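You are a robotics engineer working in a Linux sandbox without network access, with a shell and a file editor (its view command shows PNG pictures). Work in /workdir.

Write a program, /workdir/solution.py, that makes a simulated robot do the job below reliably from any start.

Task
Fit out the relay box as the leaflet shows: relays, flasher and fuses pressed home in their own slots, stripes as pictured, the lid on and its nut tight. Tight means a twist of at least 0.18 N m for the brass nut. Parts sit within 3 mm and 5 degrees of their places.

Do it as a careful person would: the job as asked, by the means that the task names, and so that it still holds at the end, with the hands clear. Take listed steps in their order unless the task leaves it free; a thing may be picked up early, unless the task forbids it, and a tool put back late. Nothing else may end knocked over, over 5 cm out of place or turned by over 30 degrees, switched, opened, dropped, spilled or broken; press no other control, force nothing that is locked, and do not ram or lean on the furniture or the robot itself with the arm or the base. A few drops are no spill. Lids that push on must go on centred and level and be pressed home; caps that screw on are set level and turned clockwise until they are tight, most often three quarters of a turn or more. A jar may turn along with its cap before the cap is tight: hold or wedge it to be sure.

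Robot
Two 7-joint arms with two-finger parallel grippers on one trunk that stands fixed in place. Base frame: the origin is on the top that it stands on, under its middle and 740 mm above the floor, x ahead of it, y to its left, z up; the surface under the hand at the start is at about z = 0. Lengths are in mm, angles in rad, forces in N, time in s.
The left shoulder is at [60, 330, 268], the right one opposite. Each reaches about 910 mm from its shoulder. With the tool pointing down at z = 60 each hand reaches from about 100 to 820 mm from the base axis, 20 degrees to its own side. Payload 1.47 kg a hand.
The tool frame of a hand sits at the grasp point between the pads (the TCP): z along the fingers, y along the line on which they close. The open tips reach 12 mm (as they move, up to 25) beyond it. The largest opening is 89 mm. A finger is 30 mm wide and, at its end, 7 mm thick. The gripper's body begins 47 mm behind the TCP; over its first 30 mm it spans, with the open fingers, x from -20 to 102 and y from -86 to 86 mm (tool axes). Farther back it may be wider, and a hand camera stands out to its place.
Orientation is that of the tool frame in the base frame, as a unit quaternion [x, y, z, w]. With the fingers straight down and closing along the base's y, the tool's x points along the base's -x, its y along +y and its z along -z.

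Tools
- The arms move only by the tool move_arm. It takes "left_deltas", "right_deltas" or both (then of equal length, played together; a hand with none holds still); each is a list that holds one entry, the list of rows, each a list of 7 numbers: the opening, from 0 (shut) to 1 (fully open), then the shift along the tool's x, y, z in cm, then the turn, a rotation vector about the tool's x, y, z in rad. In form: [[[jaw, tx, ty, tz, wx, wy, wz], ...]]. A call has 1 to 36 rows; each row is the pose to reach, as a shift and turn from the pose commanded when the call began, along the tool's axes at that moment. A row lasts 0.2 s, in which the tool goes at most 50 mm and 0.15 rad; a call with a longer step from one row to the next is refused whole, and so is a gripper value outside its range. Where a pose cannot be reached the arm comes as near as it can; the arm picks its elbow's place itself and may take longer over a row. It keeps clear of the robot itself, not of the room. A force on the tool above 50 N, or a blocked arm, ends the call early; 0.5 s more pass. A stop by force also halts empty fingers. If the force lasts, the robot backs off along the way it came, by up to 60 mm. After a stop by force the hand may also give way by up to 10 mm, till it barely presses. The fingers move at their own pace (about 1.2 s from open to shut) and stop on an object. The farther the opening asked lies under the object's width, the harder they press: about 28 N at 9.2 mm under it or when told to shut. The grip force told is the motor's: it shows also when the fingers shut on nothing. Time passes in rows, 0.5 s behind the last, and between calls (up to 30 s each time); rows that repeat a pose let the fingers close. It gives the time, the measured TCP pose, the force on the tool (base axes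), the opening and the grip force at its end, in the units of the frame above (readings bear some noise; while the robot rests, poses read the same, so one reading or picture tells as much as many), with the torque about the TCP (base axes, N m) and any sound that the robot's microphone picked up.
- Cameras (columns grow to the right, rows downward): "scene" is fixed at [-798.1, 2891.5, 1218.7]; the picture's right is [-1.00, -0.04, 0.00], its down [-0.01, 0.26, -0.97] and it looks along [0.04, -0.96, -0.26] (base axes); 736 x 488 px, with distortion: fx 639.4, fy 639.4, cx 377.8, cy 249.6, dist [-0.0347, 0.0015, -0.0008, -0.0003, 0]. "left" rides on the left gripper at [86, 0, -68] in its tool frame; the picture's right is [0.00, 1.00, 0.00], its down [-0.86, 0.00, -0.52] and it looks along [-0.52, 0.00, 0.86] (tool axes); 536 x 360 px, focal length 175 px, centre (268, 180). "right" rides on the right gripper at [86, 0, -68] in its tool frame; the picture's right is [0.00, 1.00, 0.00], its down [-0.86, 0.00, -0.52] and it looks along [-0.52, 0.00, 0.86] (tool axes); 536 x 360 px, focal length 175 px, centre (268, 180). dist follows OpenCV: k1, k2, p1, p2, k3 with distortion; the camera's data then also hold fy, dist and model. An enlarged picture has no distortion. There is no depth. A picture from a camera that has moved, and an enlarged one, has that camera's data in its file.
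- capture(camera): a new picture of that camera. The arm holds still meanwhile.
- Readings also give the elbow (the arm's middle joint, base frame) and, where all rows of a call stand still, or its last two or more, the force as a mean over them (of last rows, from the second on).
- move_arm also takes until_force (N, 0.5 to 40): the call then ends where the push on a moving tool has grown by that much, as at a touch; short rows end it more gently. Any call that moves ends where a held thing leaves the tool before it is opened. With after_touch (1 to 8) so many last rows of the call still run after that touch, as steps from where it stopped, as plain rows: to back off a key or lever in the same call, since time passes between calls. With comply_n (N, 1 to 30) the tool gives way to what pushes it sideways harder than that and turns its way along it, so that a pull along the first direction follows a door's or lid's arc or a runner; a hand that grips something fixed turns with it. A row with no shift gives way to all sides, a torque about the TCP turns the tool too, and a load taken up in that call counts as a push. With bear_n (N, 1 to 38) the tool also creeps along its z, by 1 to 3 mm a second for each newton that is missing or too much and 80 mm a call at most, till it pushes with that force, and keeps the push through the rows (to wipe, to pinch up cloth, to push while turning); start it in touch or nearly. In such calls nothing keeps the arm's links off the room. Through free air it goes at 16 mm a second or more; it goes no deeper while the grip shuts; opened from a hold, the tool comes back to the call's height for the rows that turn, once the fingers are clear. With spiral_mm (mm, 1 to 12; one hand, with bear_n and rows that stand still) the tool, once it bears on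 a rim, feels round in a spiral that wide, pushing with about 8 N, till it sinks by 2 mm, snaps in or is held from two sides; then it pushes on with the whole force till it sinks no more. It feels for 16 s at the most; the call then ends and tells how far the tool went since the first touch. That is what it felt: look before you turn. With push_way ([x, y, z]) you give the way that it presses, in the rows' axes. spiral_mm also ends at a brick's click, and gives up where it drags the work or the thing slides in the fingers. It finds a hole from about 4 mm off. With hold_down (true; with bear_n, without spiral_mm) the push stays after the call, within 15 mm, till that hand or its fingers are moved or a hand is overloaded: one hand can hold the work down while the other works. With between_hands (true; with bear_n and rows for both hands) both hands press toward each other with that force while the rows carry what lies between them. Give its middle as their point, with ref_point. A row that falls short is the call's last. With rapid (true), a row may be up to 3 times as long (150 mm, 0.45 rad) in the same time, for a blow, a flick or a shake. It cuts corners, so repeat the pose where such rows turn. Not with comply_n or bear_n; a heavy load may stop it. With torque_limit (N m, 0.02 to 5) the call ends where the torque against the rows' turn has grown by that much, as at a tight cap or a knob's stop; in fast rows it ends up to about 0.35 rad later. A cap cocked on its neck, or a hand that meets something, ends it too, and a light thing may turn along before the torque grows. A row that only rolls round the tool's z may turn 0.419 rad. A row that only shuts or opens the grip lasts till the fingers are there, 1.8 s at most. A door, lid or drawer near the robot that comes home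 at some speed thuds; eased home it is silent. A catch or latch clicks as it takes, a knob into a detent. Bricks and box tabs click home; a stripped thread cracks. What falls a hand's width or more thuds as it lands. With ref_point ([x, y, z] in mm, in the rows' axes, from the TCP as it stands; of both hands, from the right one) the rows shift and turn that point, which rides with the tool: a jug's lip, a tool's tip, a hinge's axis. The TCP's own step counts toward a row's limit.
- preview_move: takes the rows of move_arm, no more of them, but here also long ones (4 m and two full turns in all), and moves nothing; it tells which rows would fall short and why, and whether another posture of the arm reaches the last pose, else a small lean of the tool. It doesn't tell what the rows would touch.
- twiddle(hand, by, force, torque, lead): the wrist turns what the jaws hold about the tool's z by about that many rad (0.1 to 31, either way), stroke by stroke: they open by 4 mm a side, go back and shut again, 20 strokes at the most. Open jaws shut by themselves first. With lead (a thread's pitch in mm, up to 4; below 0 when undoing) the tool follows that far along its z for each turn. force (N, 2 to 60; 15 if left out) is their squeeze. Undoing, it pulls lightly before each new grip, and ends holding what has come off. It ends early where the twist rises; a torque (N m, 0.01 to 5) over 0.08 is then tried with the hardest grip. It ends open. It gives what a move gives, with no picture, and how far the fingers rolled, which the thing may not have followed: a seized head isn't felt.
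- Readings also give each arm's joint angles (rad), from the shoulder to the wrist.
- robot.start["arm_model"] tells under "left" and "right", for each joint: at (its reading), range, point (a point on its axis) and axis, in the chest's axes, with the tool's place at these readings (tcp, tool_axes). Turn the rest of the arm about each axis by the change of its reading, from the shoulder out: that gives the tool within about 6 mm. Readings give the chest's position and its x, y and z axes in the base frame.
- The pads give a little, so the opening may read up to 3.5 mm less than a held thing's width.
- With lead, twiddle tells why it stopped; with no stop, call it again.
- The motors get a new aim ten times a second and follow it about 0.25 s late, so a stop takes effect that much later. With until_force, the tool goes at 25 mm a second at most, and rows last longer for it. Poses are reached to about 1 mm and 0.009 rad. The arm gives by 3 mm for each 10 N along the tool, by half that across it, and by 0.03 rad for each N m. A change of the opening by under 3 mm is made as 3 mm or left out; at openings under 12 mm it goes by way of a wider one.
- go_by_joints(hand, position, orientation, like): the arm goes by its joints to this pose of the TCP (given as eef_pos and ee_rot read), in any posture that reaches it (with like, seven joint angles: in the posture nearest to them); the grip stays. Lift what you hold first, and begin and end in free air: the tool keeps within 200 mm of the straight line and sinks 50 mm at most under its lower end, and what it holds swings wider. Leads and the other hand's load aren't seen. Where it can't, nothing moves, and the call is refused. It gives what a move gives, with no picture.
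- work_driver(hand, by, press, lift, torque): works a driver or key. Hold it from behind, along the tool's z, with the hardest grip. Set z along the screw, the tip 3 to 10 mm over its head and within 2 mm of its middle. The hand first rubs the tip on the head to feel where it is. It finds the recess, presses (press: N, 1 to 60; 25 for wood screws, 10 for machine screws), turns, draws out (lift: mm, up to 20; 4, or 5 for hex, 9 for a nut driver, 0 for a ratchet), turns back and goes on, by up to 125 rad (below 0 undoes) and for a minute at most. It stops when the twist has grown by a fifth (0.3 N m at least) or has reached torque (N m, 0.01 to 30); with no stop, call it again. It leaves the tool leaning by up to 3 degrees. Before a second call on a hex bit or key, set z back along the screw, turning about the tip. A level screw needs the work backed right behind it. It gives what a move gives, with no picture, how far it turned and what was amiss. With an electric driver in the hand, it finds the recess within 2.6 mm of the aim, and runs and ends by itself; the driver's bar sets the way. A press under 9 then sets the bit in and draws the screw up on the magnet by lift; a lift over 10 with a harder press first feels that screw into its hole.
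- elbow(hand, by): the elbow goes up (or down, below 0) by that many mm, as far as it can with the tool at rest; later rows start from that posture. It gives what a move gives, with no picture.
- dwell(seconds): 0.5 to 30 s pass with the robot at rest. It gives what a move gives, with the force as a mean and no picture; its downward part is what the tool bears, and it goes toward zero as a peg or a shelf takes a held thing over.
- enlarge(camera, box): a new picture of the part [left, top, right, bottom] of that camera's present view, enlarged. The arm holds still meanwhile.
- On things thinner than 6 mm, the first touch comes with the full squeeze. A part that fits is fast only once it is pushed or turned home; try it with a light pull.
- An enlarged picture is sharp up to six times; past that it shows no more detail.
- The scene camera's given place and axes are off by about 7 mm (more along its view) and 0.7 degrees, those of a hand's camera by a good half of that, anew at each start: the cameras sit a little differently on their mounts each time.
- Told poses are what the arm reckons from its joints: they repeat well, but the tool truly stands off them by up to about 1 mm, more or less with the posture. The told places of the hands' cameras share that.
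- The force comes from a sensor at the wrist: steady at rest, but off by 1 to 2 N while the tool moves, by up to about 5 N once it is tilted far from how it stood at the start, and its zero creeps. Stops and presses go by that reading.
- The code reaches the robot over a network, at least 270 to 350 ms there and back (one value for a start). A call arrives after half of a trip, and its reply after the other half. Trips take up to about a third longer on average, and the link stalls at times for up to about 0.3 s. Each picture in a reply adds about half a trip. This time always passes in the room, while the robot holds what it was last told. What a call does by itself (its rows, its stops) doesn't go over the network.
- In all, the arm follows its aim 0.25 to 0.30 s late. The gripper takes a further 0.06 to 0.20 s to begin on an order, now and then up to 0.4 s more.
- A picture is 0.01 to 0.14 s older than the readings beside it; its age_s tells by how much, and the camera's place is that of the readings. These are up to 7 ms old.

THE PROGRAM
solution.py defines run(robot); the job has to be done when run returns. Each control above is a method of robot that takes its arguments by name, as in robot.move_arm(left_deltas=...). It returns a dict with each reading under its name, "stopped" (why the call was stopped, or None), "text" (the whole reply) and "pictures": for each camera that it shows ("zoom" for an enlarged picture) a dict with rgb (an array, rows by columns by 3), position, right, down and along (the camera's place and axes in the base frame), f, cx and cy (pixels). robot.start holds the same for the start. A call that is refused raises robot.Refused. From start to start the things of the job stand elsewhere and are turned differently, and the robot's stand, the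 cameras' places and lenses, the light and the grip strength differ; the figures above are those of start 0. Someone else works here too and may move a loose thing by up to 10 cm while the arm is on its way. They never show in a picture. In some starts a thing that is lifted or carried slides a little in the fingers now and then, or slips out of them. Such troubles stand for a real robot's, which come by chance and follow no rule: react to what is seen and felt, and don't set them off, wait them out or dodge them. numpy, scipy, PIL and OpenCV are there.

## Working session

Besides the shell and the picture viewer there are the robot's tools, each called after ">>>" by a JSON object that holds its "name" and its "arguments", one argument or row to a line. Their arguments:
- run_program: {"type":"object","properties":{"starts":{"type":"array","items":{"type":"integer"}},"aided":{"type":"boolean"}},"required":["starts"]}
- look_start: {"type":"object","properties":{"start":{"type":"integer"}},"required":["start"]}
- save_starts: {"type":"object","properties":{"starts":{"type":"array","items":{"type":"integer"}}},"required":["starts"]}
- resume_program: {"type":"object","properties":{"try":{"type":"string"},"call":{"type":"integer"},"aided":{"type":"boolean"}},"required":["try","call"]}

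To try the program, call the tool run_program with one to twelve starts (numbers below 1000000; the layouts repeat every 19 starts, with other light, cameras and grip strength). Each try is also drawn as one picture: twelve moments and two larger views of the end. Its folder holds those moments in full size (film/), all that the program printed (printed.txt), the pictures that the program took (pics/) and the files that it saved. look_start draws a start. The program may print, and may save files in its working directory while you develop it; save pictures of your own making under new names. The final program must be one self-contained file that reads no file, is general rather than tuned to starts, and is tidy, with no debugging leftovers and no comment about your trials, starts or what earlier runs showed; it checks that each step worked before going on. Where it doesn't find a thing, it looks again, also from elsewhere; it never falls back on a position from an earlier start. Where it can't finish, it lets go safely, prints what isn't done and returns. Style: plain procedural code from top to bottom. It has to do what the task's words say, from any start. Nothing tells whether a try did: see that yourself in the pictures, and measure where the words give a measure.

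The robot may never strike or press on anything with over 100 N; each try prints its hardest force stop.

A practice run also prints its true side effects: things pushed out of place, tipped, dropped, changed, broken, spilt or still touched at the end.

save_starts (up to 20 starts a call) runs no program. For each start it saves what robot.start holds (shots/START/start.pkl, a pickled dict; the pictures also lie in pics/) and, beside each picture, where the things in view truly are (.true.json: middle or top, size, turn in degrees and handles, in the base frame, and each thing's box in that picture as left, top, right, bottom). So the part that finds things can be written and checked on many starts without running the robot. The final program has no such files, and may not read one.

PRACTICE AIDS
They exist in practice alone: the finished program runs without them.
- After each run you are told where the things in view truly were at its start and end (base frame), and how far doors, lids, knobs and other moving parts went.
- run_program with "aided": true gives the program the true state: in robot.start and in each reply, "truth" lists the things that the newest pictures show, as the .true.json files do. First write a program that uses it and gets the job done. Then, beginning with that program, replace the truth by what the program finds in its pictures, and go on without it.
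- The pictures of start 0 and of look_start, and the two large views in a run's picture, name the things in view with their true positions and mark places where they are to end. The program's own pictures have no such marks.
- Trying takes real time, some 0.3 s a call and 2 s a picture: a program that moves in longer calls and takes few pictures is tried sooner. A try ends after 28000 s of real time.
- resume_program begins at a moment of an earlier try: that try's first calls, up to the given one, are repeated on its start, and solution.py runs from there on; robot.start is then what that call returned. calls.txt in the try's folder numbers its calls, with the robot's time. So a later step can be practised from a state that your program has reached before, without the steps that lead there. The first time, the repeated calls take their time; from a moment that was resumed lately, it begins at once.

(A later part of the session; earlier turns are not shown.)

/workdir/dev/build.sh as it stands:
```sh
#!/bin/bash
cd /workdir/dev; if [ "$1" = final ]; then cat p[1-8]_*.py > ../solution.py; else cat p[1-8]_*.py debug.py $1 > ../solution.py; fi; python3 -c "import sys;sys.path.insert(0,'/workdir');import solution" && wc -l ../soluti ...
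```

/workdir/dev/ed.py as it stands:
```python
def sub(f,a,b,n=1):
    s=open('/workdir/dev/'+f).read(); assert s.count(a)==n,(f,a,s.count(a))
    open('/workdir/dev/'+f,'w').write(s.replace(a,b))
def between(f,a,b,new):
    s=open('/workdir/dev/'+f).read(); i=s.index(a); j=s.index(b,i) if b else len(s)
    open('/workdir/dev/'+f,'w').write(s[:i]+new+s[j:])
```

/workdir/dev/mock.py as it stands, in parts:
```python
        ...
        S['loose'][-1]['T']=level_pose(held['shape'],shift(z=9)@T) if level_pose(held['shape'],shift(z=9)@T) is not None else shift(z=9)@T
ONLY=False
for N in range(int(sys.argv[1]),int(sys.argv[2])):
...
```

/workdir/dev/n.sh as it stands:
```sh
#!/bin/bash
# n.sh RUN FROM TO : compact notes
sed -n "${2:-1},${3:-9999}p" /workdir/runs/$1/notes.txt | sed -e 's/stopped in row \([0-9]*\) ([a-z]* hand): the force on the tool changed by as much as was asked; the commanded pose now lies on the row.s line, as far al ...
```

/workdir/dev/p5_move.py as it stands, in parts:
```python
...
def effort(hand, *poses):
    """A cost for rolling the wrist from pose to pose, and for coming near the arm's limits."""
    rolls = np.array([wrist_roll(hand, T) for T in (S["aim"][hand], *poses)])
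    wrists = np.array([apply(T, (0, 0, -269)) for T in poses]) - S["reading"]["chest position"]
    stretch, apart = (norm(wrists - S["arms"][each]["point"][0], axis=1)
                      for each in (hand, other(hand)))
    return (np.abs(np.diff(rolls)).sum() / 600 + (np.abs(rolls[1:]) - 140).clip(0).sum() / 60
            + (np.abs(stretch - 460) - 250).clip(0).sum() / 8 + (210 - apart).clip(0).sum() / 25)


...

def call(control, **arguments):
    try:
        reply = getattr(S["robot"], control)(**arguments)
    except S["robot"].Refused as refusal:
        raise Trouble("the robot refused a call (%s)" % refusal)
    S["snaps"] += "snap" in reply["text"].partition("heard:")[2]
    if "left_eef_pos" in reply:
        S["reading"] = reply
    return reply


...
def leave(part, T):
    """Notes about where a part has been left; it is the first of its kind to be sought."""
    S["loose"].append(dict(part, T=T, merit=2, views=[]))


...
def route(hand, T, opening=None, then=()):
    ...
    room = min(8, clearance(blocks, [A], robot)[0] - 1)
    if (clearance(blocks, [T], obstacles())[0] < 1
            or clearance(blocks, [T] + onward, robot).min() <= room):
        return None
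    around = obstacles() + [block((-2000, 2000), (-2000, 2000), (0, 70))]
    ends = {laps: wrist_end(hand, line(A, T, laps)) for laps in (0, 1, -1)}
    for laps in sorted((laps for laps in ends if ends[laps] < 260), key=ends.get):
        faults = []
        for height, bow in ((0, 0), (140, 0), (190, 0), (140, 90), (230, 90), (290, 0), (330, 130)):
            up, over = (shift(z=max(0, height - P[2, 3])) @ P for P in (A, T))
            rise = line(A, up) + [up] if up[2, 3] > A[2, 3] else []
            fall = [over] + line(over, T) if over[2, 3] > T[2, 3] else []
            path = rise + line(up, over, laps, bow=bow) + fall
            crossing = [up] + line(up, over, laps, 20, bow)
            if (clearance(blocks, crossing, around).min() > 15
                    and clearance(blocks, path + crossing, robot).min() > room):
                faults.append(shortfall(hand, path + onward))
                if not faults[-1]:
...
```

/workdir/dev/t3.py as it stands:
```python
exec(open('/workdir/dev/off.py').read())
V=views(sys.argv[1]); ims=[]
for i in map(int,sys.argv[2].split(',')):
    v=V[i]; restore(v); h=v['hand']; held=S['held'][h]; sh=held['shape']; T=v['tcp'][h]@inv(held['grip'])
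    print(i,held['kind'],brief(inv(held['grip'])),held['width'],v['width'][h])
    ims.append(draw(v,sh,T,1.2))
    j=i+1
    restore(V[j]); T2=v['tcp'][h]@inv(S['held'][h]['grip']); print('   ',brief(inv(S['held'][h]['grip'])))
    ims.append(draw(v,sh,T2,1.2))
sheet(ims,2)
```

```bash
cd /workdir && sed -e 's/^ONLY=False/ONLY=False\n_park=park\ndef park(h):\n    try: _park(h)\n    except Trouble:\n        print(h,tool(tcp(h)),"other",tool(tcp(other(h))),[f.name for f in traceback.extract_stack()][-3:],clearance(hand_blocks(h,FULL_OPENING),[shift(z=z)@tcp(h) for z in (0,30,60,100)],robot_blocks(h)),clearance(hand_blocks(h,FULL_OPENING),[shift(z=z)@tcp(h) for z in (0,30,60,100)],obstacles())); raise/' dev/mock.py > dev/mock2.py; python3 dev/mock2.py 10 11 40 2>&1 | grep -v laid; cat /tmp/m1.txt | tail -3
```

```text
left [133. -84.  79.] lean15 cam-150 other [ 330. -500.  400.] lean25 cam90 ['find', 'close_views', 'park'] [19.24 19.24 19.24 19.24] [ 46.62  62.61  84.22 117.56]
blue fuse: the left hand has no way out
left [122. -90. 127.] lean15 cam-150 other [ 330. -500.  400.] lean25 cam90 ['find', 'close_views', 'park'] [12.1 12.1 12.1 12.1] [ 83.68 105.96 130.72 165.99]
blue fuse: the left hand has no way out
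left [110. -97. 176.] lean15 cam-150 other [ 330. -500.  400.] lean25 cam90 ['find', 'close_views', 'park'] [0.89 0.89 0.89 0.89] [127.73 152.55 178.71 214.94]
blue fuse: the left hand has no way out
The relay box is fitted out.
10 calls 478 rows 2013 cpu 34
   laid [198.  75.  28.] lean0 cam30 [-0.87 -0.5   0.  ]
   laid [189. 100.  28.] lean0 cam-150 [-0.87 -0.5   0.  ]
2 calls 396 rows 1505 cpu 7
```

```bash
cd /workdir && python3 - <<'E'
exec(open('dev/ed.py').read())
sub('p5_move.py','''        for height, bow in ((0, 0), (140, 0), (190, 0), (140, 90), (230, 90), (290, 0), (330, 130)):
''','''        for height, bow in DETOURS:
''')
sub('p5_move.py','''def call(control''','''DETOURS = [(0, 0), (140, 0), (190, 0), (140, 90), (230, 90), (290, 0), (190, 200), (330, 130)]


def call(control''')
sub('p5_move.py','''            + (np.abs(stretch - 460) - 250).clip(0).sum() / 8 + (210 - apart).clip(0).sum() / 25)''',
'''            + (np.abs(stretch - 460) - 250).clip(0).sum() / 8 + (210 - apart).clip(0).sum() / 25
            + (190 - norm(wrists[:, :2], axis=1)).clip(0).sum() / 50)''')
E
(timeout 500 python3 dev/mock.py 3 9 6 > /tmp/m1.txt 2>&1 &) ; timeout 500 python3 dev/mock.py 10 19 6 2>&1 | grep -v laid | tail -40; grep -v laid /tmp/m1.txt
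```

```text
The relay box is fitted out.
10 calls 480 rows 1974 cpu 37
   red fuse l lay cost 6.7 w29 gap4.5 [199. 324.  41.] lean30 cam80 0.4s
The relay box is fitted out.
11 calls 399 rows 1610 cpu 8
The relay box is fitted out.
12 calls 407 rows 1521 cpu 8
The relay box is fitted out.
13 calls 424 rows 1656 cpu 9
The relay box is fitted out.
14 calls 390 rows 1417 cpu 32
orange fuse: there is no way to get at the orange fuse
orange fuse: there is no way to get at the orange fuse
orange fuse: there is no way to get at the orange fuse
orange fuse: there is no way to get at the orange fuse
orange fuse: there is no way to get at the orange fuse
orange fuse: there is no way to get at the orange fuse
orange fuse: there is no way to get at the orange fuse
orange fuse: there is no way to get at the orange fuse
Stopped, as the orange fuse could not be fitted. Not done: orange fuse, yellow fuse, blue fuse, yellow fuse, red fuse, lid, nut.
15 calls 166 rows 570 cpu 4
The relay box is fitted out.
16 calls 371 rows 1393 cpu 6
green fuse: there is no way to get at the green fuse
green fuse: there is no way to get at the green fuse
green fuse: there is no way to get at the green fuse
green fuse: there is no way to get at the green fuse
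green fuse: there is no way to get at the green fuse
green fuse: there is no way to get at the green fuse
green fuse: there is no way to get at the green fuse
green fuse: there is no way to get at the green fuse
Stopped, as the green fuse could not be fitted. Not done: green fuse, orange fuse, yellow fuse, blue fuse, yellow fuse, red fuse, lid, nut.
17 calls 129 rows 417 cpu 3
The relay box is fitted out.
18 calls 395 rows 1466 cpu 8
   nut l pass cost 8.1 w15 gap2.5 [154. -40.  32.] lean40 cam123 1.3s
The relay box is fitted out.
3 calls 432 rows 1752 cpu 12
The relay box is fitted out.
4 calls 437 rows 1802 cpu 10
blue fuse: there is no way to get at the blue fuse
blue fuse: there is no way to get at the blue fuse
blue fuse: there is no way to get at the blue fuse
blue fuse: there is no way to get at the blue fuse
blue fuse: there is no way to get at the blue fuse
blue fuse: there is no way to get at the blue fuse
blue fuse: there is no way to get at the blue fuse
blue fuse: there is no way to get at the blue fuse
Stopped, as the blue fuse could not be fitted. Not done: blue fuse, yellow fuse, red fuse, lid, nut.
5 calls 285 rows 1118 cpu 8
The relay box is fitted out.
6 calls 439 rows 1739 cpu 33
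7 calls 401 rows 1636 cpu 9
The relay box is fitted out.
8 calls 406 rows 1577 cpu 9
```

```bash
cd /workdir && dev/build.sh
```

```text
1746 ../solution.py
```

>>> {"name": "run_program", "arguments": {
  "starts": [21,22,24,25,26,27,28,29,30,31,34,36],
  "aided": true
}}

```text
start 21: the program ran to its end; ended at 40 s after 43 calls; force stops 0; side effects: none; picture: runs/011_start21/film.png
truly, at the start (base frame, mm): clear lid middle [265.0, -237.0, 43.0], turned 161.0 degrees; blade fuse middle [420.0, 309.0, 17.0], turned -56.0 degrees; blade fuse middle [237.0, 380.0, 35.0], turned -90.0 degrees; blade fuse middle [310.0, 373.0, 17.0], turned -63.0 degrees; blade fuse middle [400.0, 416.0, 17.0], turned 96.0 degrees; blade fuse middle [414.0, 351.0, 17.0], turned -34.0 degrees; blade fuse middle [313.0, 274.0, 17.0], turned 135.0 degrees; lamp relay middle [362.0, 375.0, 38.0], turned -90.0 degrees; lamp relay middle [362.0, 207.0, 38.0], turned 0.0 degrees; horn relay middle [362.0, 319.0, 38.0], turned -180.0 degrees; flasher can middle [362.0, 263.0, 41.0], turned -90.0 degrees; wiring leaflet middle [573.0, -7.0, 133.0], turned -92.0 degrees; ignition coil box middle [302.0, 525.0, 28.0], turned -84.0 degrees; relay box middle [347.0, 50.0, 69.0], turned -90.0 degrees; wiring board middle [312.0, 50.0, 15.0], turned -90.0 degrees; brake cylinder middle [202.0, 520.0, 23.0], turned -102.0 degrees
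truly, at the end (base frame, mm): clear lid middle [265.0, -237.0, 43.0], turned 161.0 degrees; blade fuse middle [420.0, 309.0, 17.0], turned -56.0 degrees; blade fuse middle [237.0, 380.0, 35.0], turned -90.0 degrees; blade fuse middle [310.0, 373.0, 17.0], turned -63.0 degrees; blade fuse middle [400.0, 416.0, 17.0], turned 96.0 degrees; blade fuse middle [414.0, 351.0, 17.0], turned -34.0 degrees; blade fuse middle [313.0, 274.0, 17.0], turned 135.0 degrees; lamp relay middle [362.0, 375.0, 38.0], turned -90.0 degrees; lamp relay middle [362.0, 207.0, 38.0], turned 0.0 degrees; horn relay middle [362.0, 319.0, 38.0], turned -180.0 degrees; flasher can middle [362.0, 263.0, 41.0], turned -90.0 degrees; brass nut middle [187.0, -18.0, 20.0], turned -120.0 degrees; wiring leaflet middle [573.0, -7.0, 133.0], turned -92.0 degrees; ignition coil box middle [302.0, 525.0, 28.0], turned -84.0 degrees; relay box middle [347.0, 50.0, 69.0], turned -90.0 degrees; brake cylinder middle [202.0, 520.0, 23.0], turned -102.0 degrees
Stopped, as the right hand has no way out. Not done: black relay, black relay, purple relay, flasher, green fuse, orange fuse, yellow fuse, blue fuse, yellow fuse, red fuse, lid, nut.
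The hands are not clear, as the right hand has no way out.

start 22: the program ran to its end; ended at 38 s after 43 calls; force stops 0; side effects: none; picture: runs/011_start22/film.png
truly, at the start (base frame, mm): clear lid middle [358.0, -231.0, 43.0], turned 64.0 degrees; blade fuse middle [296.0, 296.0, 17.0], turned 59.0 degrees; blade fuse middle [428.0, 343.0, 17.0], turned -70.0 degrees; blade fuse middle [292.0, 358.0, 17.0], turned 88.0 degrees; blade fuse middle [420.0, 277.0, 17.0], turned -26.0 degrees; blade fuse middle [247.0, 160.0, 17.0], turned -131.0 degrees; blade fuse middle [237.0, 236.0, 35.0], turned -90.0 degrees; lamp relay middle [362.0, 375.0, 38.0], turned -90.0 degrees; lamp relay middle [362.0, 207.0, 38.0], turned 0.0 degrees; horn relay middle [362.0, 319.0, 38.0], turned -180.0 degrees; flasher can middle [362.0, 263.0, 41.0], turned -90.0 degrees; brass nut middle [167.0, -32.0, 12.0], turned 24.0 degrees; wiring leaflet middle [567.0, 152.0, 133.0], turned -89.0 degrees; relay box middle [347.0, 50.0, 69.0], turned -90.0 degrees; wiring board middle [312.0, 50.0, 15.0], turned -90.0 degrees; ignition coil box middle [302.0, 525.0, 28.0], turned -84.0 degrees
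truly, at the end (base frame, mm): clear lid middle [358.0, -231.0, 43.0], turned 64.0 degrees; blade fuse middle [296.0, 296.0, 17.0], turned 59.0 degrees; blade fuse middle [428.0, 343.0, 17.0], turned -70.0 degrees; blade fuse middle [292.0, 358.0, 17.0], turned 88.0 degrees; blade fuse middle [420.0, 277.0, 17.0], turned -26.0 degrees; blade fuse middle [247.0, 160.0, 17.0], turned -131.0 degrees; blade fuse middle [237.0, 236.0, 35.0], turned -90.0 degrees; lamp relay middle [362.0, 375.0, 38.0], turned -90.0 degrees; lamp relay middle [362.0, 207.0, 38.0], turned 0.0 degrees; horn relay middle [362.0, 319.0, 38.0], turned -180.0 degrees; flasher can middle [362.0, 263.0, 41.0], turned -90.0 degrees; brass nut middle [167.0, -32.0, 12.0], turned 24.0 degrees; ignition coil box middle [302.0, 525.0, 28.0], turned -84.0 degrees; relay box middle [347.0, 50.0, 69.0], turned -90.0 degrees; brake cylinder middle [202.0, 520.0, 23.0], turned -102.0 degrees; wiring board middle [312.0, 50.0, 15.0], turned -90.0 degrees
Stopped, as the right hand has no way out. Not done: black relay, black relay, purple relay, flasher, green fuse, orange fuse, yellow fuse, blue fuse, yellow fuse, red fuse, lid, nut.
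The hands are not clear, as the right hand has no way out.

start 24: the program ran to its end; ended at 12 s after 17 calls; force stops 0; side effects: none; picture: runs/011_start24/film.png
truly, at the start (base frame, mm): clear lid middle [307.0, -263.0, 43.0], turned -90.0 degrees; blade fuse middle [406.0, 350.0, 10.0], turned 0.0 degrees; blade fuse middle [355.0, 351.0, 17.0], turned -53.0 degrees; blade fuse middle [239.0, 223.0, 17.0], turned -117.0 degrees; blade fuse middle [269.0, 312.0, 17.0], turned 50.0 degrees; blade fuse middle [188.0, 111.0, 17.0], turned -58.0 degrees; blade fuse middle [193.0, 64.0, 17.0], turned 133.0 degrees; lamp relay middle [312.0, 325.0, 38.0], turned -90.0 degrees; lamp relay middle [312.0, 157.0, 38.0], turned 0.0 degrees; horn relay middle [312.0, 269.0, 38.0], turned -180.0 degrees; flasher can middle [312.0, 213.0, 41.0], turned -90.0 degrees; brass nut middle [154.0, -126.0, 20.0], turned -117.0 degrees; wiring leaflet middle [525.0, -39.0, 133.0], turned -91.0 degrees; relay box middle [297.0, 0.0, 69.0], turned -90.0 degrees; wiring board middle [262.0, 0.0, 15.0], turned -90.0 degrees; ignition coil box middle [252.0, 475.0, 28.0], turned -84.0 degrees
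truly, at the end (base frame, mm): clear lid middle [307.0, -263.0, 43.0], turned -90.0 degrees; blade fuse middle [406.0, 350.0, 10.0], turned 0.0 degrees; blade fuse middle [355.0, 351.0, 17.0], turned -53.0 degrees; blade fuse middle [239.0, 223.0, 17.0], turned -117.0 degrees; blade fuse middle [269.0, 312.0, 17.0], turned 50.0 degrees; blade fuse middle [188.0, 111.0, 17.0], turned -58.0 degrees; blade fuse middle [193.0, 64.0, 17.0], turned 133.0 degrees; lamp relay middle [312.0, 325.0, 38.0], turned -90.0 degrees; lamp relay middle [312.0, 157.0, 38.0], turned 0.0 degrees; horn relay middle [312.0, 269.0, 38.0], turned -180.0 degrees; flasher can middle [312.0, 213.0, 41.0], turned -90.0 degrees; brass nut middle [154.0, -126.0, 20.0], turned -117.0 degrees; wiring leaflet middle [525.0, -39.0, 133.0], turned -91.0 degrees; red tape gun middle [265.0, -475.0, 29.0], turned 0.0 degrees; ignition coil box middle [252.0, 475.0, 28.0], turned -84.0 degrees; disc sander plug middle [750.0, 142.0, 200.0], turned 180.0 degrees
Stopped, as the left hand has no way out. Not done: black relay, black relay, purple relay, flasher, green fuse, orange fuse, yellow fuse, blue fuse, yellow fuse, red fuse, lid, nut.

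start 25: the program ran to its end; ended at 12 s after 17 calls; force stops 0; side effects: none; picture: runs/011_start25/film.png
truly, at the start (base frame, mm): clear lid middle [272.0, -341.0, 43.0], turned -80.0 degrees; blade fuse middle [266.0, 228.0, 17.0], turned 161.0 degrees; blade fuse middle [233.0, 288.0, 17.0], turned -59.0 degrees; blade fuse middle [188.0, -17.0, 17.0], turned 30.0 degrees; blade fuse middle [196.0, -84.0, 17.0], turned -95.0 degrees; blade fuse middle [270.0, 185.0, 17.0], turned -63.0 degrees; blade fuse middle [385.0, 232.0, 17.0], turned -15.0 degrees; lamp relay middle [312.0, 275.0, 38.0], turned -90.0 degrees; lamp relay middle [312.0, 107.0, 38.0], turned 0.0 degrees; horn relay middle [312.0, 219.0, 38.0], turned -180.0 degrees; flasher can middle [312.0, 163.0, 41.0], turned -90.0 degrees; wiring leaflet middle [522.0, -68.0, 133.0], turned -88.0 degrees; relay box middle [297.0, -50.0, 69.0], turned -90.0 degrees; wiring board middle [262.0, -50.0, 15.0], turned -90.0 degrees; ignition coil box middle [252.0, 425.0, 28.0], turned -84.0 degrees; disc sander plug middle [750.0, 92.0, 200.0], turned 180.0 degrees
truly, at the end (base frame, mm): clear lid middle [272.0, -341.0, 43.0], turned -80.0 degrees; blade fuse middle [266.0, 228.0, 17.0], turned 161.0 degrees; blade fuse middle [233.0, 288.0, 17.0], turned -59.0 degrees; blade fuse middle [188.0, -17.0, 17.0], turned 30.0 degrees; blade fuse middle [196.0, -84.0, 17.0], turned -95.0 degrees; blade fuse middle [270.0, 185.0, 17.0], turned -63.0 degrees; blade fuse middle [385.0, 232.0, 17.0], turned -15.0 degrees; lamp relay middle [312.0, 275.0, 38.0], turned -90.0 degrees; lamp relay middle [312.0, 107.0, 38.0], turned 0.0 degrees; horn relay middle [312.0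, 219.0, 38.0], turned -180.0 degrees; flasher can middle [312.0, 163.0, 41.0], turned -90.0 degrees; brass nut middle [161.0, -343.0, 20.0], turned 134.0 degrees; wiring leaflet middle [522.0, -68.0, 133.0], turned -88.0 degrees; ignition coil box middle [252.0, 425.0, 28.0], turned -84.0 degrees; relay box middle [297.0, -50.0, 69.0], turned -90.0 degrees; red tape gun middle [265.0, -525.0, 29.0], turned 0.0 degrees
Stopped, as the left hand has no way out. Not done: black relay, black relay, purple relay, flasher, green fuse, orange fuse, yellow fuse, blue fuse, yellow fuse, red fuse, lid, nut.

start 26: the program ran to its end; ended at 41 s after 43 calls; force stops 0; side effects: none; picture: runs/011_start26/film.png
truly, at the start (base frame, mm): clear lid middle [295.0, -243.0, 43.0], turned -174.0 degrees; blade fuse middle [364.0, 424.0, 17.0], turned 89.0 degrees; blade fuse middle [440.0, 404.0, 17.0], turned 6.0 degrees; blade fuse middle [413.0, 321.0, 17.0], turned -59.0 degrees; blade fuse middle [284.0, 344.0, 17.0], turned -78.0 degrees; blade fuse middle [315.0, 388.0, 17.0], turned 5.0 degrees; blade fuse middle [284.0, 408.0, 17.0], turned 46.0 degrees; lamp relay middle [362.0, 375.0, 38.0], turned -90.0 degrees; lamp relay middle [362.0, 207.0, 38.0], turned 0.0 degrees; horn relay middle [362.0, 319.0, 38.0], turned -180.0 degrees; flasher can middle [362.0, 263.0, 41.0], turned -90.0 degrees; brass nut middle [211.0, -93.0, 20.0], turned -82.0 degrees; relay box middle [347.0, 50.0, 69.0], turned -90.0 degrees; wiring leaflet middle [567.0, 88.0, 133.0], turned -92.0 degrees; wiring board middle [312.0, 50.0, 15.0], turned -90.0 degrees; ignition coil box middle [302.0, 525.0, 28.0], turned -84.0 degrees
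truly, at the end (base frame, mm): clear lid middle [295.0, -243.0, 43.0], turned -174.0 degrees; blade fuse middle [364.0, 424.0, 17.0], turned 89.0 degrees; blade fuse middle [440.0, 404.0, 17.0], turned 6.0 degrees; blade fuse middle [413.0, 321.0, 17.0], turned -59.0 degrees; blade fuse middle [284.0, 344.0, 17.0], turned -78.0 degrees; blade fuse middle [315.0, 388.0, 17.0], turned 5.0 degrees; blade fuse middle [284.0, 408.0, 17.0], turned 46.0 degrees; lamp relay middle [362.0, 375.0, 38.0], turned -90.0 degrees; lamp relay middle [362.0, 207.0, 38.0], turned 0.0 degrees; horn relay middle [362.0, 319.0, 38.0], turned -180.0 degrees; flasher can middle [362.0, 263.0, 41.0], turned -90.0 degrees; brass nut middle [211.0, -93.0, 20.0], turned -82.0 degrees; ignition coil box middle [302.0, 525.0, 28.0], turned -84.0 degrees; relay box middle [347.0, 50.0, 69.0], turned -90.0 degrees; wiring leaflet middle [567.0, 88.0, 133.0], turned -92.0 degrees; brake cylinder middle [202.0, 520.0, 23.0], turned -102.0 degrees
Stopped, as the right hand has no way out. Not done: black relay, black relay, purple relay, flasher, green fuse, orange fuse, yellow fuse, blue fuse, yellow fuse, red fuse, lid, nut.
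The hands are not clear, as the right hand has no way out.

start 27: the program ran to its end; ended at 11 s after 17 calls; force stops 0; side effects: none; picture: runs/011_start27/film.png
truly, at the start (base frame, mm): clear lid middle [357.0, -195.0, 43.0], turned -86.0 degrees; blade fuse middle [431.0, 356.0, 17.0], turned -62.0 degrees; blade fuse middle [338.0, 418.0, 17.0], turned 85.0 degrees; blade fuse middle [243.0, -38.0, 17.0], turned 80.0 degrees; blade fuse middle [421.0, 306.0, 17.0], turned 76.0 degrees; blade fuse middle [310.0, 282.0, 17.0], turned 36.0 degrees; blade fuse middle [419.0, 401.0, 17.0], turned 2.0 degrees; lamp relay middle [362.0, 375.0, 38.0], turned -90.0 degrees; lamp relay middle [362.0, 207.0, 38.0], turned 0.0 degrees; horn relay middle [362.0, 319.0, 38.0], turned -180.0 degrees; flasher can middle [362.0, 263.0, 41.0], turned -90.0 degrees; brass nut middle [188.0, -129.0, 20.0], turned 38.0 degrees; wiring leaflet middle [576.0, 84.0, 133.0], turned -89.0 degrees; relay box middle [347.0, 50.0, 69.0], turned -90.0 degrees; wiring board middle [312.0, 50.0, 15.0], turned -90.0 degrees; cordless polisher middle [900.0, -51.0, 294.0], turned -180.0 degrees
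truly, at the end (base frame, mm): clear lid middle [357.0, -195.0, 43.0], turned -86.0 degrees; blade fuse middle [431.0, 356.0, 17.0], turned -62.0 degrees; blade fuse middle [338.0, 418.0, 17.0], turned 85.0 degrees; blade fuse middle [243.0, -38.0, 17.0], turned 80.0 degrees; blade fuse middle [421.0, 306.0, 17.0], turned 76.0 degrees; blade fuse middle [310.0, 282.0, 17.0], turned 36.0 degrees; blade fuse middle [419.0, 401.0, 17.0], turned 2.0 degrees; lamp relay middle [362.0, 375.0, 38.0], turned -90.0 degrees; lamp relay middle [362.0, 207.0, 38.0], turned 0.0 degrees; horn relay middle [362.0, 319.0, 38.0], turned -180.0 degrees; flasher can middle [362.0, 263.0, 41.0], turned -90.0 degrees; brass nut middle [188.0, -129.0, 20.0], turned 38.0 degrees; red tape gun middle [315.0, -425.0, 29.0], turned 0.0 degrees; wiring leaflet middle [576.0, 84.0, 133.0], turned -89.0 degrees; relay box middle [347.0, 50.0, 69.0], turned -90.0 degrees; wiring board middle [312.0, 50.0, 15.0], turned -90.0 degrees
Stopped, as the left hand has no way out. Not done: black relay, black relay, purple relay, flasher, green fuse, orange fuse, yellow fuse, blue fuse, yellow fuse, red fuse, lid, nut.

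start 28: the program ran to its end; ended at 13 s after 21 calls; force stops 0; side effects: none; picture: runs/011_start28/film.png
truly, at the start (base frame, mm): clear lid middle [277.0, -331.0, 43.0], turned -4.0 degrees; blade fuse middle [199.0, -31.0, 17.0], turned 1.0 degrees; blade fuse middle [265.0, 286.0, 17.0], turned 70.0 degrees; blade fuse middle [287.0, 372.0, 17.0], turned 97.0 degrees; blade fuse middle [187.0, 294.0, 35.0], turned -90.0 degrees; blade fuse middle [248.0, 329.0, 17.0], turned -67.0 degrees; blade fuse middle [369.0, 361.0, 17.0], turned 72.0 degrees; lamp relay middle [312.0, 325.0, 38.0], turned -90.0 degrees; lamp relay middle [312.0, 157.0, 38.0], turned 0.0 degrees; horn relay middle [312.0, 269.0, 38.0], turned 180.0 degrees; flasher can middle [312.0, 213.0, 41.0], turned -90.0 degrees; brass nut middle [113.0, 23.0, 13.0], turned -88.0 degrees; wiring leaflet middle [513.0, 4.0, 133.0], turned -91.0 degrees; disc sander plug middle [750.0, 142.0, 200.0], turned 180.0 degrees; relay box middle [297.0, 0.0, 69.0], turned -90.0 degrees; ignition coil box middle [252.0, 475.0, 28.0], turned -84.0 degrees
truly, at the end (base frame, mm): clear lid middle [277.0, -331.0, 43.0], turned -4.0 degrees; blade fuse middle [199.0, -31.0, 17.0], turned 1.0 degrees; blade fuse middle [265.0, 286.0, 17.0], turned 70.0 degrees; blade fuse middle [287.0, 372.0, 17.0], turned 97.0 degrees; blade fuse middle [187.0, 294.0, 35.0], turned -90.0 degrees; blade fuse middle [248.0, 329.0, 17.0], turned -67.0 degrees; blade fuse middle [369.0, 361.0, 17.0], turned 72.0 degrees; lamp relay middle [312.0, 325.0, 38.0], turned -90.0 degrees; lamp relay middle [312.0, 157.0, 38.0], turned 0.0 degrees; horn relay middle [312.0, 269.0, 38.0], turned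 180.0 degrees; flasher can middle [312.0, 213.0, 41.0], turned -90.0 degrees; brass nut middle [113.0, 23.0, 13.0], turned -88.0 degrees; red tape gun middle [265.0, -475.0, 29.0], turned 0.0 degrees; wiring leaflet middle [513.0, 4.0, 133.0], turned -91.0 degrees; ignition coil box middle [252.0, 475.0, 28.0], turned -84.0 degrees; disc sander plug middle [750.0, 142.0, 200.0], turned 180.0 degrees
Stopped, as the left hand has no way out. Not done: black relay, black relay, purple relay, flasher, green fuse, orange fuse, yellow fuse, blue fuse, yellow fuse, red fuse, lid, nut.

start 29: the program ran to its end; ended at 43 s after 43 calls; force stops 0; side effects: none; picture: runs/011_start29/film.png
truly, at the start (base frame, mm): clear lid middle [294.0, -192.0, 43.0], turned 97.0 degrees; blade fuse middle [402.0, 412.0, 14.0], turned 0.0 degrees; blade fuse middle [270.0, 272.0, 17.0], turned 60.0 degrees; blade fuse middle [355.0, 295.0, 17.0], turned 58.0 degrees; blade fuse middle [239.0, 406.0, 17.0], turned -34.0 degrees; blade fuse middle [252.0, 319.0, 17.0], turned -44.0 degrees; blade fuse middle [406.0, 303.0, 14.0], turned -14.0 degrees; lamp relay middle [312.0, 375.0, 38.0], turned -90.0 degrees; lamp relay middle [312.0, 207.0, 38.0], turned 0.0 degrees; horn relay middle [312.0, 319.0, 38.0], turned -180.0 degrees; flasher can middle [312.0, 263.0, 41.0], turned -90.0 degrees; wiring leaflet middle [516.0, 19.0, 133.0], turned -90.0 degrees; relay box middle [297.0, 50.0, 69.0], turned -90.0 degrees; wiring board middle [262.0, 50.0, 15.0], turned -90.0 degrees; ignition coil box middle [252.0, 525.0, 28.0], turned -84.0 degrees; disc sander plug middle [750.0, 192.0, 200.0], turned 180.0 degrees
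truly, at the end (base frame, mm): clear lid middle [294.0, -192.0, 43.0], turned 97.0 degrees; blade fuse middle [402.0, 412.0, 14.0], turned 0.0 degrees; blade fuse middle [270.0, 272.0, 17.0], turned 60.0 degrees; blade fuse middle [355.0, 295.0, 17.0], turned 58.0 degrees; blade fuse middle [239.0, 406.0, 17.0], turned -34.0 degrees; blade fuse middle [252.0, 319.0, 17.0], turned -44.0 degrees; blade fuse middle [406.0, 303.0, 14.0], turned -14.0 degrees; lamp relay middle [312.0, 375.0, 38.0], turned -90.0 degrees; lamp relay middle [312.0, 207.0, 38.0], turned 0.0 degrees; horn relay middle [312.0, 319.0, 38.0], turned -180.0 degrees; flasher can middle [312.0, 263.0, 41.0], turned -90.0 degrees; brass nut middle [83.0, -165.0, 8.0], turned 118.0 degrees; wiring leaflet middle [516.0, 19.0, 133.0], turned -90.0 degrees; relay box middle [297.0, 50.0, 69.0], turned -90.0 degrees; ignition coil box middle [252.0, 525.0, 28.0], turned -84.0 degrees; wiring board middle [262.0, 50.0, 15.0], turned -90.0 degrees
Stopped, as the right hand has no way out. Not done: black relay, black relay, purple relay, flasher, green fuse, orange fuse, yellow fuse, blue fuse, yellow fuse, red fuse, lid, nut.
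The hands are not clear, as the right hand has no way out.

start 30: the program ran to its end; ended at 10 s after 17 calls; force stops 0; side effects: none; picture: runs/011_start30/film.png
truly, at the start (base frame, mm): clear lid middle [307.0, -295.0, 43.0], turned -86.0 degrees; blade fuse middle [384.0, 200.0, 17.0], turned 22.0 degrees; blade fuse middle [374.0, 316.0, 17.0], turned 111.0 degrees; blade fuse middle [190.0, -93.0, 17.0], turned -6.0 degrees; blade fuse middle [258.0, 210.0, 17.0], turned -24.0 degrees; blade fuse middle [312.0, 316.0, 17.0], turned 91.0 degrees; blade fuse middle [199.0, 324.0, 17.0], turned 80.0 degrees; lamp relay middle [312.0, 275.0, 38.0], turned -90.0 degrees; lamp relay middle [312.0, 107.0, 38.0], turned 0.0 degrees; horn relay middle [312.0, 219.0, 38.0], turned -180.0 degrees; flasher can middle [312.0, 163.0, 41.0], turned -90.0 degrees; brass nut middle [129.0, -28.0, 20.0], turned 171.0 degrees; wiring leaflet middle [524.0, -16.0, 133.0], turned -89.0 degrees; relay box middle [297.0, -50.0, 69.0], turned -90.0 degrees; wiring board middle [262.0, -50.0, 15.0], turned -90.0 degrees; disc sander plug middle [750.0, 92.0, 200.0], turned 180.0 degrees
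truly, at the end (base frame, mm): clear lid middle [307.0, -295.0, 43.0], turned -86.0 degrees; blade fuse middle [384.0, 200.0, 17.0], turned 22.0 degrees; blade fuse middle [374.0, 316.0, 17.0], turned 111.0 degrees; blade fuse middle [190.0, -93.0, 17.0], turned -6.0 degrees; blade fuse middle [258.0, 210.0, 17.0], turned -24.0 degrees; blade fuse middle [312.0, 316.0, 17.0], turned 91.0 degrees; blade fuse middle [199.0, 324.0, 17.0], turned 80.0 degrees; lamp relay middle [312.0, 275.0, 38.0], turned -90.0 degrees; lamp relay middle [312.0, 107.0, 38.0], turned 0.0 degrees; horn relay middle [312.0, 219.0, 38.0], turned -180.0 degrees; flasher can middle [312.0, 163.0, 41.0], turned -90.0 degrees; brass nut middle [129.0, -28.0, 20.0], turned 171.0 degrees; ignition coil box middle [252.0, 425.0, 28.0], turned -84.0 degrees; wiring leaflet middle [524.0, -16.0, 133.0], turned -89.0 degrees; relay box middle [297.0, -50.0, 69.0], turned -90.0 degrees; red tape gun middle [265.0, -525.0, 29.0], turned 0.0 degrees
Stopped, as the left hand has no way out. Not done: black relay, black relay, purple relay, flasher, green fuse, orange fuse, yellow fuse, blue fuse, yellow fuse, red fuse, lid, nut.

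start 31: the program ran to its end; ended at 11 s after 17 calls; force stops 0; side effects: none; picture: runs/011_start31/film.png
truly, at the start (base frame, mm): clear lid middle [298.0, -309.0, 43.0], turned -176.0 degrees; blade fuse middle [463.0, 254.0, 10.0], turned -11.0 degrees; blade fuse middle [302.0, 233.0, 17.0], turned 37.0 degrees; blade fuse middle [298.0, 347.0, 17.0], turned -90.0 degrees; blade fuse middle [428.0, 313.0, 17.0], turned -97.0 degrees; blade fuse middle [287.0, 309.0, 17.0], turned -103.0 degrees; blade fuse middle [246.0, 37.0, 17.0], turned -109.0 degrees; lamp relay middle [362.0, 325.0, 38.0], turned -90.0 degrees; lamp relay middle [362.0, 157.0, 38.0], turned 0.0 degrees; horn relay middle [362.0, 269.0, 38.0], turned -180.0 degrees; flasher can middle [362.0, 213.0, 41.0], turned -90.0 degrees; brass nut middle [158.0, -147.0, 8.0], turned -90.0 degrees; relay box middle [347.0, 0.0, 69.0], turned -90.0 degrees; wiring leaflet middle [581.0, -31.0, 133.0], turned -90.0 degrees; wiring board middle [312.0, 0.0, 15.0], turned -90.0 degrees
truly, at the end (base frame, mm): clear lid middle [298.0, -309.0, 43.0], turned -176.0 degrees; blade fuse middle [463.0, 254.0, 10.0], turned -11.0 degrees; blade fuse middle [302.0, 233.0, 17.0], turned 37.0 degrees; blade fuse middle [298.0, 347.0, 17.0], turned -90.0 degrees; blade fuse middle [428.0, 313.0, 17.0], turned -97.0 degrees; blade fuse middle [287.0, 309.0, 17.0], turned -103.0 degrees; blade fuse middle [246.0, 37.0, 17.0], turned -109.0 degrees; lamp relay middle [362.0, 325.0, 38.0], turned -90.0 degrees; lamp relay middle [362.0, 157.0, 38.0], turned 0.0 degrees; horn relay middle [362.0, 269.0, 38.0], turned -180.0 degrees; flasher can middle [362.0, 213.0, 41.0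], turned -90.0 degrees; brass nut middle [158.0, -147.0, 8.0], turned -90.0 degrees; red tape gun middle [315.0, -475.0, 29.0], turned 0.0 degrees; ignition coil box middle [302.0, 475.0, 28.0], turned -84.0 degrees; wiring leaflet middle [581.0, -31.0, 133.0], turned -90.0 degrees; relay box middle [347.0, 0.0, 69.0], turned -90.0 degrees
Stopped, as the left hand has no way out. Not done: black relay, black relay, purple relay, flasher, green fuse, orange fuse, yellow fuse, blue fuse, yellow fuse, red fuse, lid, nut.

start 34: the program ran to its end; ended at 11 s after 17 calls; force stops 0; side effects: none; picture: runs/011_start34/film.png
truly, at the start (base frame, mm): clear lid middle [393.0, -252.0, 43.0], turned 96.0 degrees; blade fuse middle [313.0, 239.0, 17.0], turned 45.0 degrees; blade fuse middle [320.0, 335.0, 17.0], turned -52.0 degrees; blade fuse middle [282.0, 289.0, 17.0], turned 146.0 degrees; blade fuse middle [458.0, 341.0, 11.0], turned 0.0 degrees; blade fuse middle [406.0, 314.0, 17.0], turned 156.0 degrees; blade fuse middle [274.0, 372.0, 17.0], turned 85.0 degrees; lamp relay middle [362.0, 325.0, 38.0], turned -90.0 degrees; lamp relay middle [362.0, 157.0, 38.0], turned 0.0 degrees; horn relay middle [362.0, 269.0, 38.0], turned -180.0 degrees; flasher can middle [362.0, 213.0, 41.0], turned -90.0 degrees; brass nut middle [231.0, -36.0, 20.0], turned -172.0 degrees; wiring leaflet middle [584.0, -56.0, 133.0], turned -91.0 degrees; relay box middle [347.0, 0.0, 69.0], turned -90.0 degrees; disc sander plug middle [800.0, 142.0, 200.0], turned 180.0 degrees; wiring board middle [312.0, 0.0, 15.0], turned -90.0 degrees
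truly, at the end (base frame, mm): clear lid middle [393.0, -252.0, 43.0], turned 96.0 degrees; blade fuse middle [313.0, 239.0, 17.0], turned 45.0 degrees; blade fuse middle [320.0, 335.0, 17.0], turned -52.0 degrees; blade fuse middle [282.0, 289.0, 17.0], turned 146.0 degrees; blade fuse middle [458.0, 341.0, 11.0], turned 0.0 degrees; blade fuse middle [406.0, 314.0, 17.0], turned 156.0 degrees; blade fuse middle [274.0, 372.0, 17.0], turned 85.0 degrees; lamp relay middle [362.0, 325.0, 38.0], turned -90.0 degrees; lamp relay middle [362.0, 157.0, 38.0], turned 0.0 degrees; horn relay middle [362.0, 269.0, 38.0], turned -180.0 degrees; flasher can middle [362.0, 213.0, 41.0], turned -90.0 degrees; brass nut middle [231.0, -36.0, 20.0], turned -172.0 degrees; red tape gun middle [315.0, -475.0, 29.0], turned 0.0 degrees; ignition coil box middle [302.0, 475.0, 28.0], turned -84.0 degrees; wiring leaflet middle [584.0, -56.0, 133.0], turned -91.0 degrees; relay box middle [347.0, 0.0, 69.0], turned -90.0 degrees
Stopped, as the left hand has no way out. Not done: black relay, black relay, purple relay, flasher, green fuse, orange fuse, yellow fuse, blue fuse, yellow fuse, red fuse, lid, nut.

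start 36: the program ran to its end; ended at 42 s after 43 calls; force stops 0; side effects: none; picture: runs/011_start36/film.png
truly, at the start (base frame, mm): clear lid middle [360.0, -251.0, 43.0], turned 5.0 degrees; blade fuse middle [358.0, 431.0, 10.0], turned 70.0 degrees; blade fuse middle [263.0, 341.0, 17.0], turned 0.0 degrees; blade fuse middle [228.0, 366.0, 17.0], turned -64.0 degrees; blade fuse middle [187.0, 344.0, 35.0], turned -90.0 degrees; blade fuse middle [247.0, 272.0, 17.0], turned 13.0 degrees; blade fuse middle [196.0, 133.0, 17.0], turned -15.0 degrees; lamp relay middle [312.0, 375.0, 38.0], turned -90.0 degrees; lamp relay middle [312.0, 207.0, 38.0], turned 0.0 degrees; horn relay middle [312.0, 319.0, 38.0], turned 180.0 degrees; flasher can middle [312.0, 263.0, 41.0], turned -90.0 degrees; wiring leaflet middle [522.0, 50.0, 133.0], turned -90.0 degrees; ignition coil box middle [252.0, 525.0, 28.0], turned -84.0 degrees; relay box middle [297.0, 50.0, 69.0], turned -90.0 degrees; wiring board middle [262.0, 50.0, 15.0], turned -90.0 degrees; brake cylinder middle [152.0, 520.0, 23.0], turned -102.0 degrees
truly, at the end (base frame, mm): clear lid middle [360.0, -251.0, 43.0], turned 5.0 degrees; blade fuse middle [358.0, 431.0, 10.0], turned 70.0 degrees; blade fuse middle [263.0, 341.0, 17.0], turned 0.0 degrees; blade fuse middle [228.0, 366.0, 17.0], turned -64.0 degrees; blade fuse middle [187.0, 344.0, 35.0], turned -90.0 degrees; blade fuse middle [247.0, 272.0, 17.0], turned 13.0 degrees; blade fuse middle [196.0, 133.0, 17.0], turned -15.0 degrees; lamp relay middle [312.0, 375.0, 38.0], turned -90.0 degrees; lamp relay middle [312.0, 207.0, 38.0], turned 0.0 degrees; horn relay middle [312.0, 319.0, 38.0],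 turned 180.0 degrees; flasher can middle [312.0, 263.0, 41.0], turned -90.0 degrees; brass nut middle [131.0, -221.0, 20.0], turned 166.0 degrees; relay box middle [297.0, 50.0, 69.0], turned -90.0 degrees; wiring leaflet middle [522.0, 50.0, 133.0], turned -90.0 degrees; ignition coil box middle [252.0, 525.0, 28.0], turned -84.0 degrees; wiring board middle [262.0, 50.0, 15.0], turned -90.0 degrees
Stopped, as the right hand has no way out. Not done: black relay, black relay, purple relay, flasher, green fuse, orange fuse, yellow fuse, blue fuse, yellow fuse, red fuse, lid, nut.
The hands are not clear, as the right hand has no way out.
```

```bash
cd /workdir; dev/n.sh 011_start24 1 30 330; echo; dev/n.sh 011_start21 17 34 300
```

```text
[2 #1] mv5 l [380.1 269.8 380. ] l15 c25 F [-0.4, 0.6, -0.1] w 88.7 j7 -2.2 
[4 #2] mv5 r [380. -270. 379.5] l15 c-25 F [0.3, 0.0, 0.2] w 88.7 j7 -2.4 
[4 #3] pic 0 l find_box
[4 #3] *box [294. -10. 58.] [0. 0. 0.]
[4 #4] pic 1 l begin
[4 #5] pic 2 r begin
[4 #6] preview l 32 [330. 500. 400.] l25 c-90 left hand would fall short: row 24, 25, 26, 27, 28, 29, 30, 31, 32 (row 24: the arm would meet the robot's body; short by 2.0 mm and 1.431 rad; another posture of the arm reaches the last pose)
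[4 #7] preview l 32 [330. 500. 400.] l25 c-90 left hand would fall short: row 24, 25, 26, 27, 28, 29, 30, 31, 32 (row 24: the arm would meet the robot's body; short by 2.0 mm and 1.431 rad; another posture of the arm reaches the last pose)
[4 #8] preview l 32 [330. 500. 400.] l25 c-90 left hand would fall short: row 24, 25, 26, 27, 28, 29, 30, 31, 32 (row 24: the arm would meet the robot's body; short by 2.0 mm and 1.431 rad; another posture of the arm reaches the last pose)
[4 #9] preview l 32 [330. 500. 400.] l25 c-90 left hand would fall short: row 24, 25, 26, 27, 28, 29, 30, 31, 32 (row 24: the arm would meet the robot's body; short by 3.0 mm and 1.693 rad; another posture of the arm reaches the last pose)
[4 #10] preview l 29 [330. 540. 370.] l25 c-115 left hand would fall short: row 24, 25, 26, 27, 28, 29 (row 24: the arm would meet the robot's body; short by 3.0 mm and 1.658 rad; another posture of the arm reaches the last pose)
[4 #11] preview l 29 [330. 540. 370.] l25 c-115 left hand would fall short: row 24, 25, 26, 27, 28, 29 (row 24: the arm would meet the robot's body; short by 3.0 mm and 1.658 rad; another posture of the arm reaches the last pose)
[4 #12] preview l 29 [330. 540. 370.] l25 c-115 left hand would fall short: row 24, 25, 26, 27, 28, 29 (row 24: the arm would meet the robot's body; short by 3.0 mm and 1.658 rad; another posture of the arm reaches the last pose)
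[4 #13] preview l 29 [330. 540. 370.] l25 c-115 left hand would fall short: row 24, 25, 26, 27, 28, 29 (row 24: the arm would meet the robot's body; short by 4.0 mm and 1.833 rad; another posture of the arm reaches the last pose)
[4 #14] preview l 18 [330. 520. 330.] l25 c-65 left hand would fall short: row 13, 14, 15, 16, 17, 18 (row 13: the arm would meet the robot's body; short by 3.0 mm and 1.326 rad; another posture of the arm reaches the last pose)
[4 #15] preview l 18 [330. 520. 330.] l25 c-65 left hand would fall short: row 13, 14, 15, 16, 17, 18 (row 13: the arm would meet the robot's body; short by 3.0 mm and 1.326 rad; another posture of the arm reaches the last pose)
[4 #16] preview l 18 [330. 520. 330.] l25 c-65 left hand would fall short: row 13, 14, 15, 16, 17, 18 (row 13: the arm would meet the robot's body; short by 3.0 mm and 1.326 rad; another posture of the arm reaches the last pose)
[4 #17] preview l 18 [330. 520. 330.] l25 c-65 left hand would fall short: row 13, 14, 15, 16, 17, 18 (row 13: the arm would meet the robot's body; short by 5.0 mm and 1.553 rad; another posture of the arm reaches the last pose)
[4 #17] *TROUBLE in park the left hand has no way out
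[4 #17] *END

[31 #20] preview r 29 [330. -500. 400.] l25 c90 right hand would fall short: row 24, 25, 26, 27, 28, 29 (row 24: the arm would meet the robot's body; short by 2.0 mm and 0.908 rad; another posture of the arm reaches the last pose)
[31 #21] preview r 29 [330. -500. 400.] l25 c90 right hand would fall short: row 24, 25, 26, 27, 28, 29 (row 24: the arm would meet the robot's body; short by 2.0 mm and 0.908 rad; another posture of the arm reaches the last pose)
[31 #22] preview r 29 [330. -500. 400.] l25 c90 right hand would fall short: row 24, 25, 26, 27, 28, 29 (row 24: the arm would meet the robot's body; short by 2.0 mm and 0.908 rad; another posture of the arm reaches the last pose)
[31 #23] preview r 29 [330. -500. 400.] l25 c90 right hand would fall short: row 24, 25, 26, 27, 28, 29 (row 24: the arm would meet the robot's body; short by 3.0 mm and 1.134 rad; another posture of the arm reaches the last pose)
[31 #24] preview r 26 [330. -540. 370.] l25 c115 right hand would fall short: row 24, 25, 26 (row 24: the arm would meet the robot's body; short by 3.0 mm and 1.239 rad; another posture of the arm reaches the last pose)
[31 #25] preview r 26 [330. -540. 370.] l25 c115 right hand would fall short: row 24, 25, 26 (row 24: the arm would meet the robot's body; short by 3.0 mm and 1.239 rad; another posture of the arm reaches the last pose)
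[31 #26] preview r 26 [330. -540. 370.] l25 c115 right hand would fall short: row 24, 25, 26 (row 24: the arm would meet the robot's body; short by 3.0 mm and 1.239 rad; another posture of the arm reaches the last pose)
[31 #27] preview r 26 [330. -540. 370.] l25 c115 right hand would fall short: row 24, 25, 26 (row 24: the arm would meet the robot's body; short by 4.0 mm and 1.326 rad; another posture of the arm reaches the last pose)
[31 #28] preview r 33 [330. -520. 330.] l25 c65 right hand would fall short: row 25, 26, 27, 28, 29, 30, 31, 32, 33 (row 25: the arm would meet the robot's body; short by 2.0 mm and 0.925 rad; another posture of the arm reaches the last pose)
[31 #29] preview r 33 [330. -520. 330.] l25 c65 right hand would fall short: row 25, 26, 27, 28, 29, 30, 31, 32, 33 (row 25: the arm would meet the robot's body; short by 2.0 mm and 0.925 rad; another posture of the arm reaches the last pose)
[31 #30] preview r 33 [330. -520. 330.] l25 c65 right hand would fall short: row 25, 26, 27, 28, 29, 30, 31, 32, 33 (row 25: the arm would meet the robot's body; short by 2.0 mm and 0.925 rad; another posture of the arm reaches the last pose)
[31 #31] preview r 33 [330. -520. 330.] l25 c65 right hand would fall short: row 25, 26, 27, 28, 29, 30, 31, 32, 33 (row 25: the arm would meet the robot's body; short by 3.0 mm and 1.187 rad; another posture of the arm reaches the last pose)
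[31 #31] *TROUBLE in park the right hand has no way out
[31 #32] preview r 29 [330. -500. 400.] l25 c90 right hand would fall short: row 24, 25, 26, 27, 28, 29 (row 24: the arm would meet the robot's body; short by 2.0 mm and 0.908 rad; another posture of the arm reaches the last pose)
[31 #33] preview r 29 [330. -500. 400.] l25 c90 right hand would fall short: row 24, 25, 26, 27, 28, 29 (row 24: the arm would meet the robot's body; short by 2.0 mm and 0.908 rad; another posture of the arm reaches the last pose)
[31 #34] preview r 29 [330. -500. 400.] l25 c90 right hand would fall short: row 24, 25, 26, 27, 28, 29 (row 24: the arm would meet the robot's body; short by 2.0 mm and 0.908 rad; another posture of the arm reaches the last pose)
[31 #35] preview r 29 [330. -500. 400.] l25 c90 right hand would fall short: row 24, 25, 26, 27, 28, 29 (row 24: the arm would meet the robot's body; short by 3.0 mm and 1.134 rad; another posture of the arm reaches the last pose)
[31 #36] preview r 26 [330. -540. 370.] l25 c115 right hand would fall short: row 24, 25, 26 (row 24: the arm would meet the robot's body; short by 3.0 mm and 1.239 rad; another posture of the arm reaches the last pose)
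```

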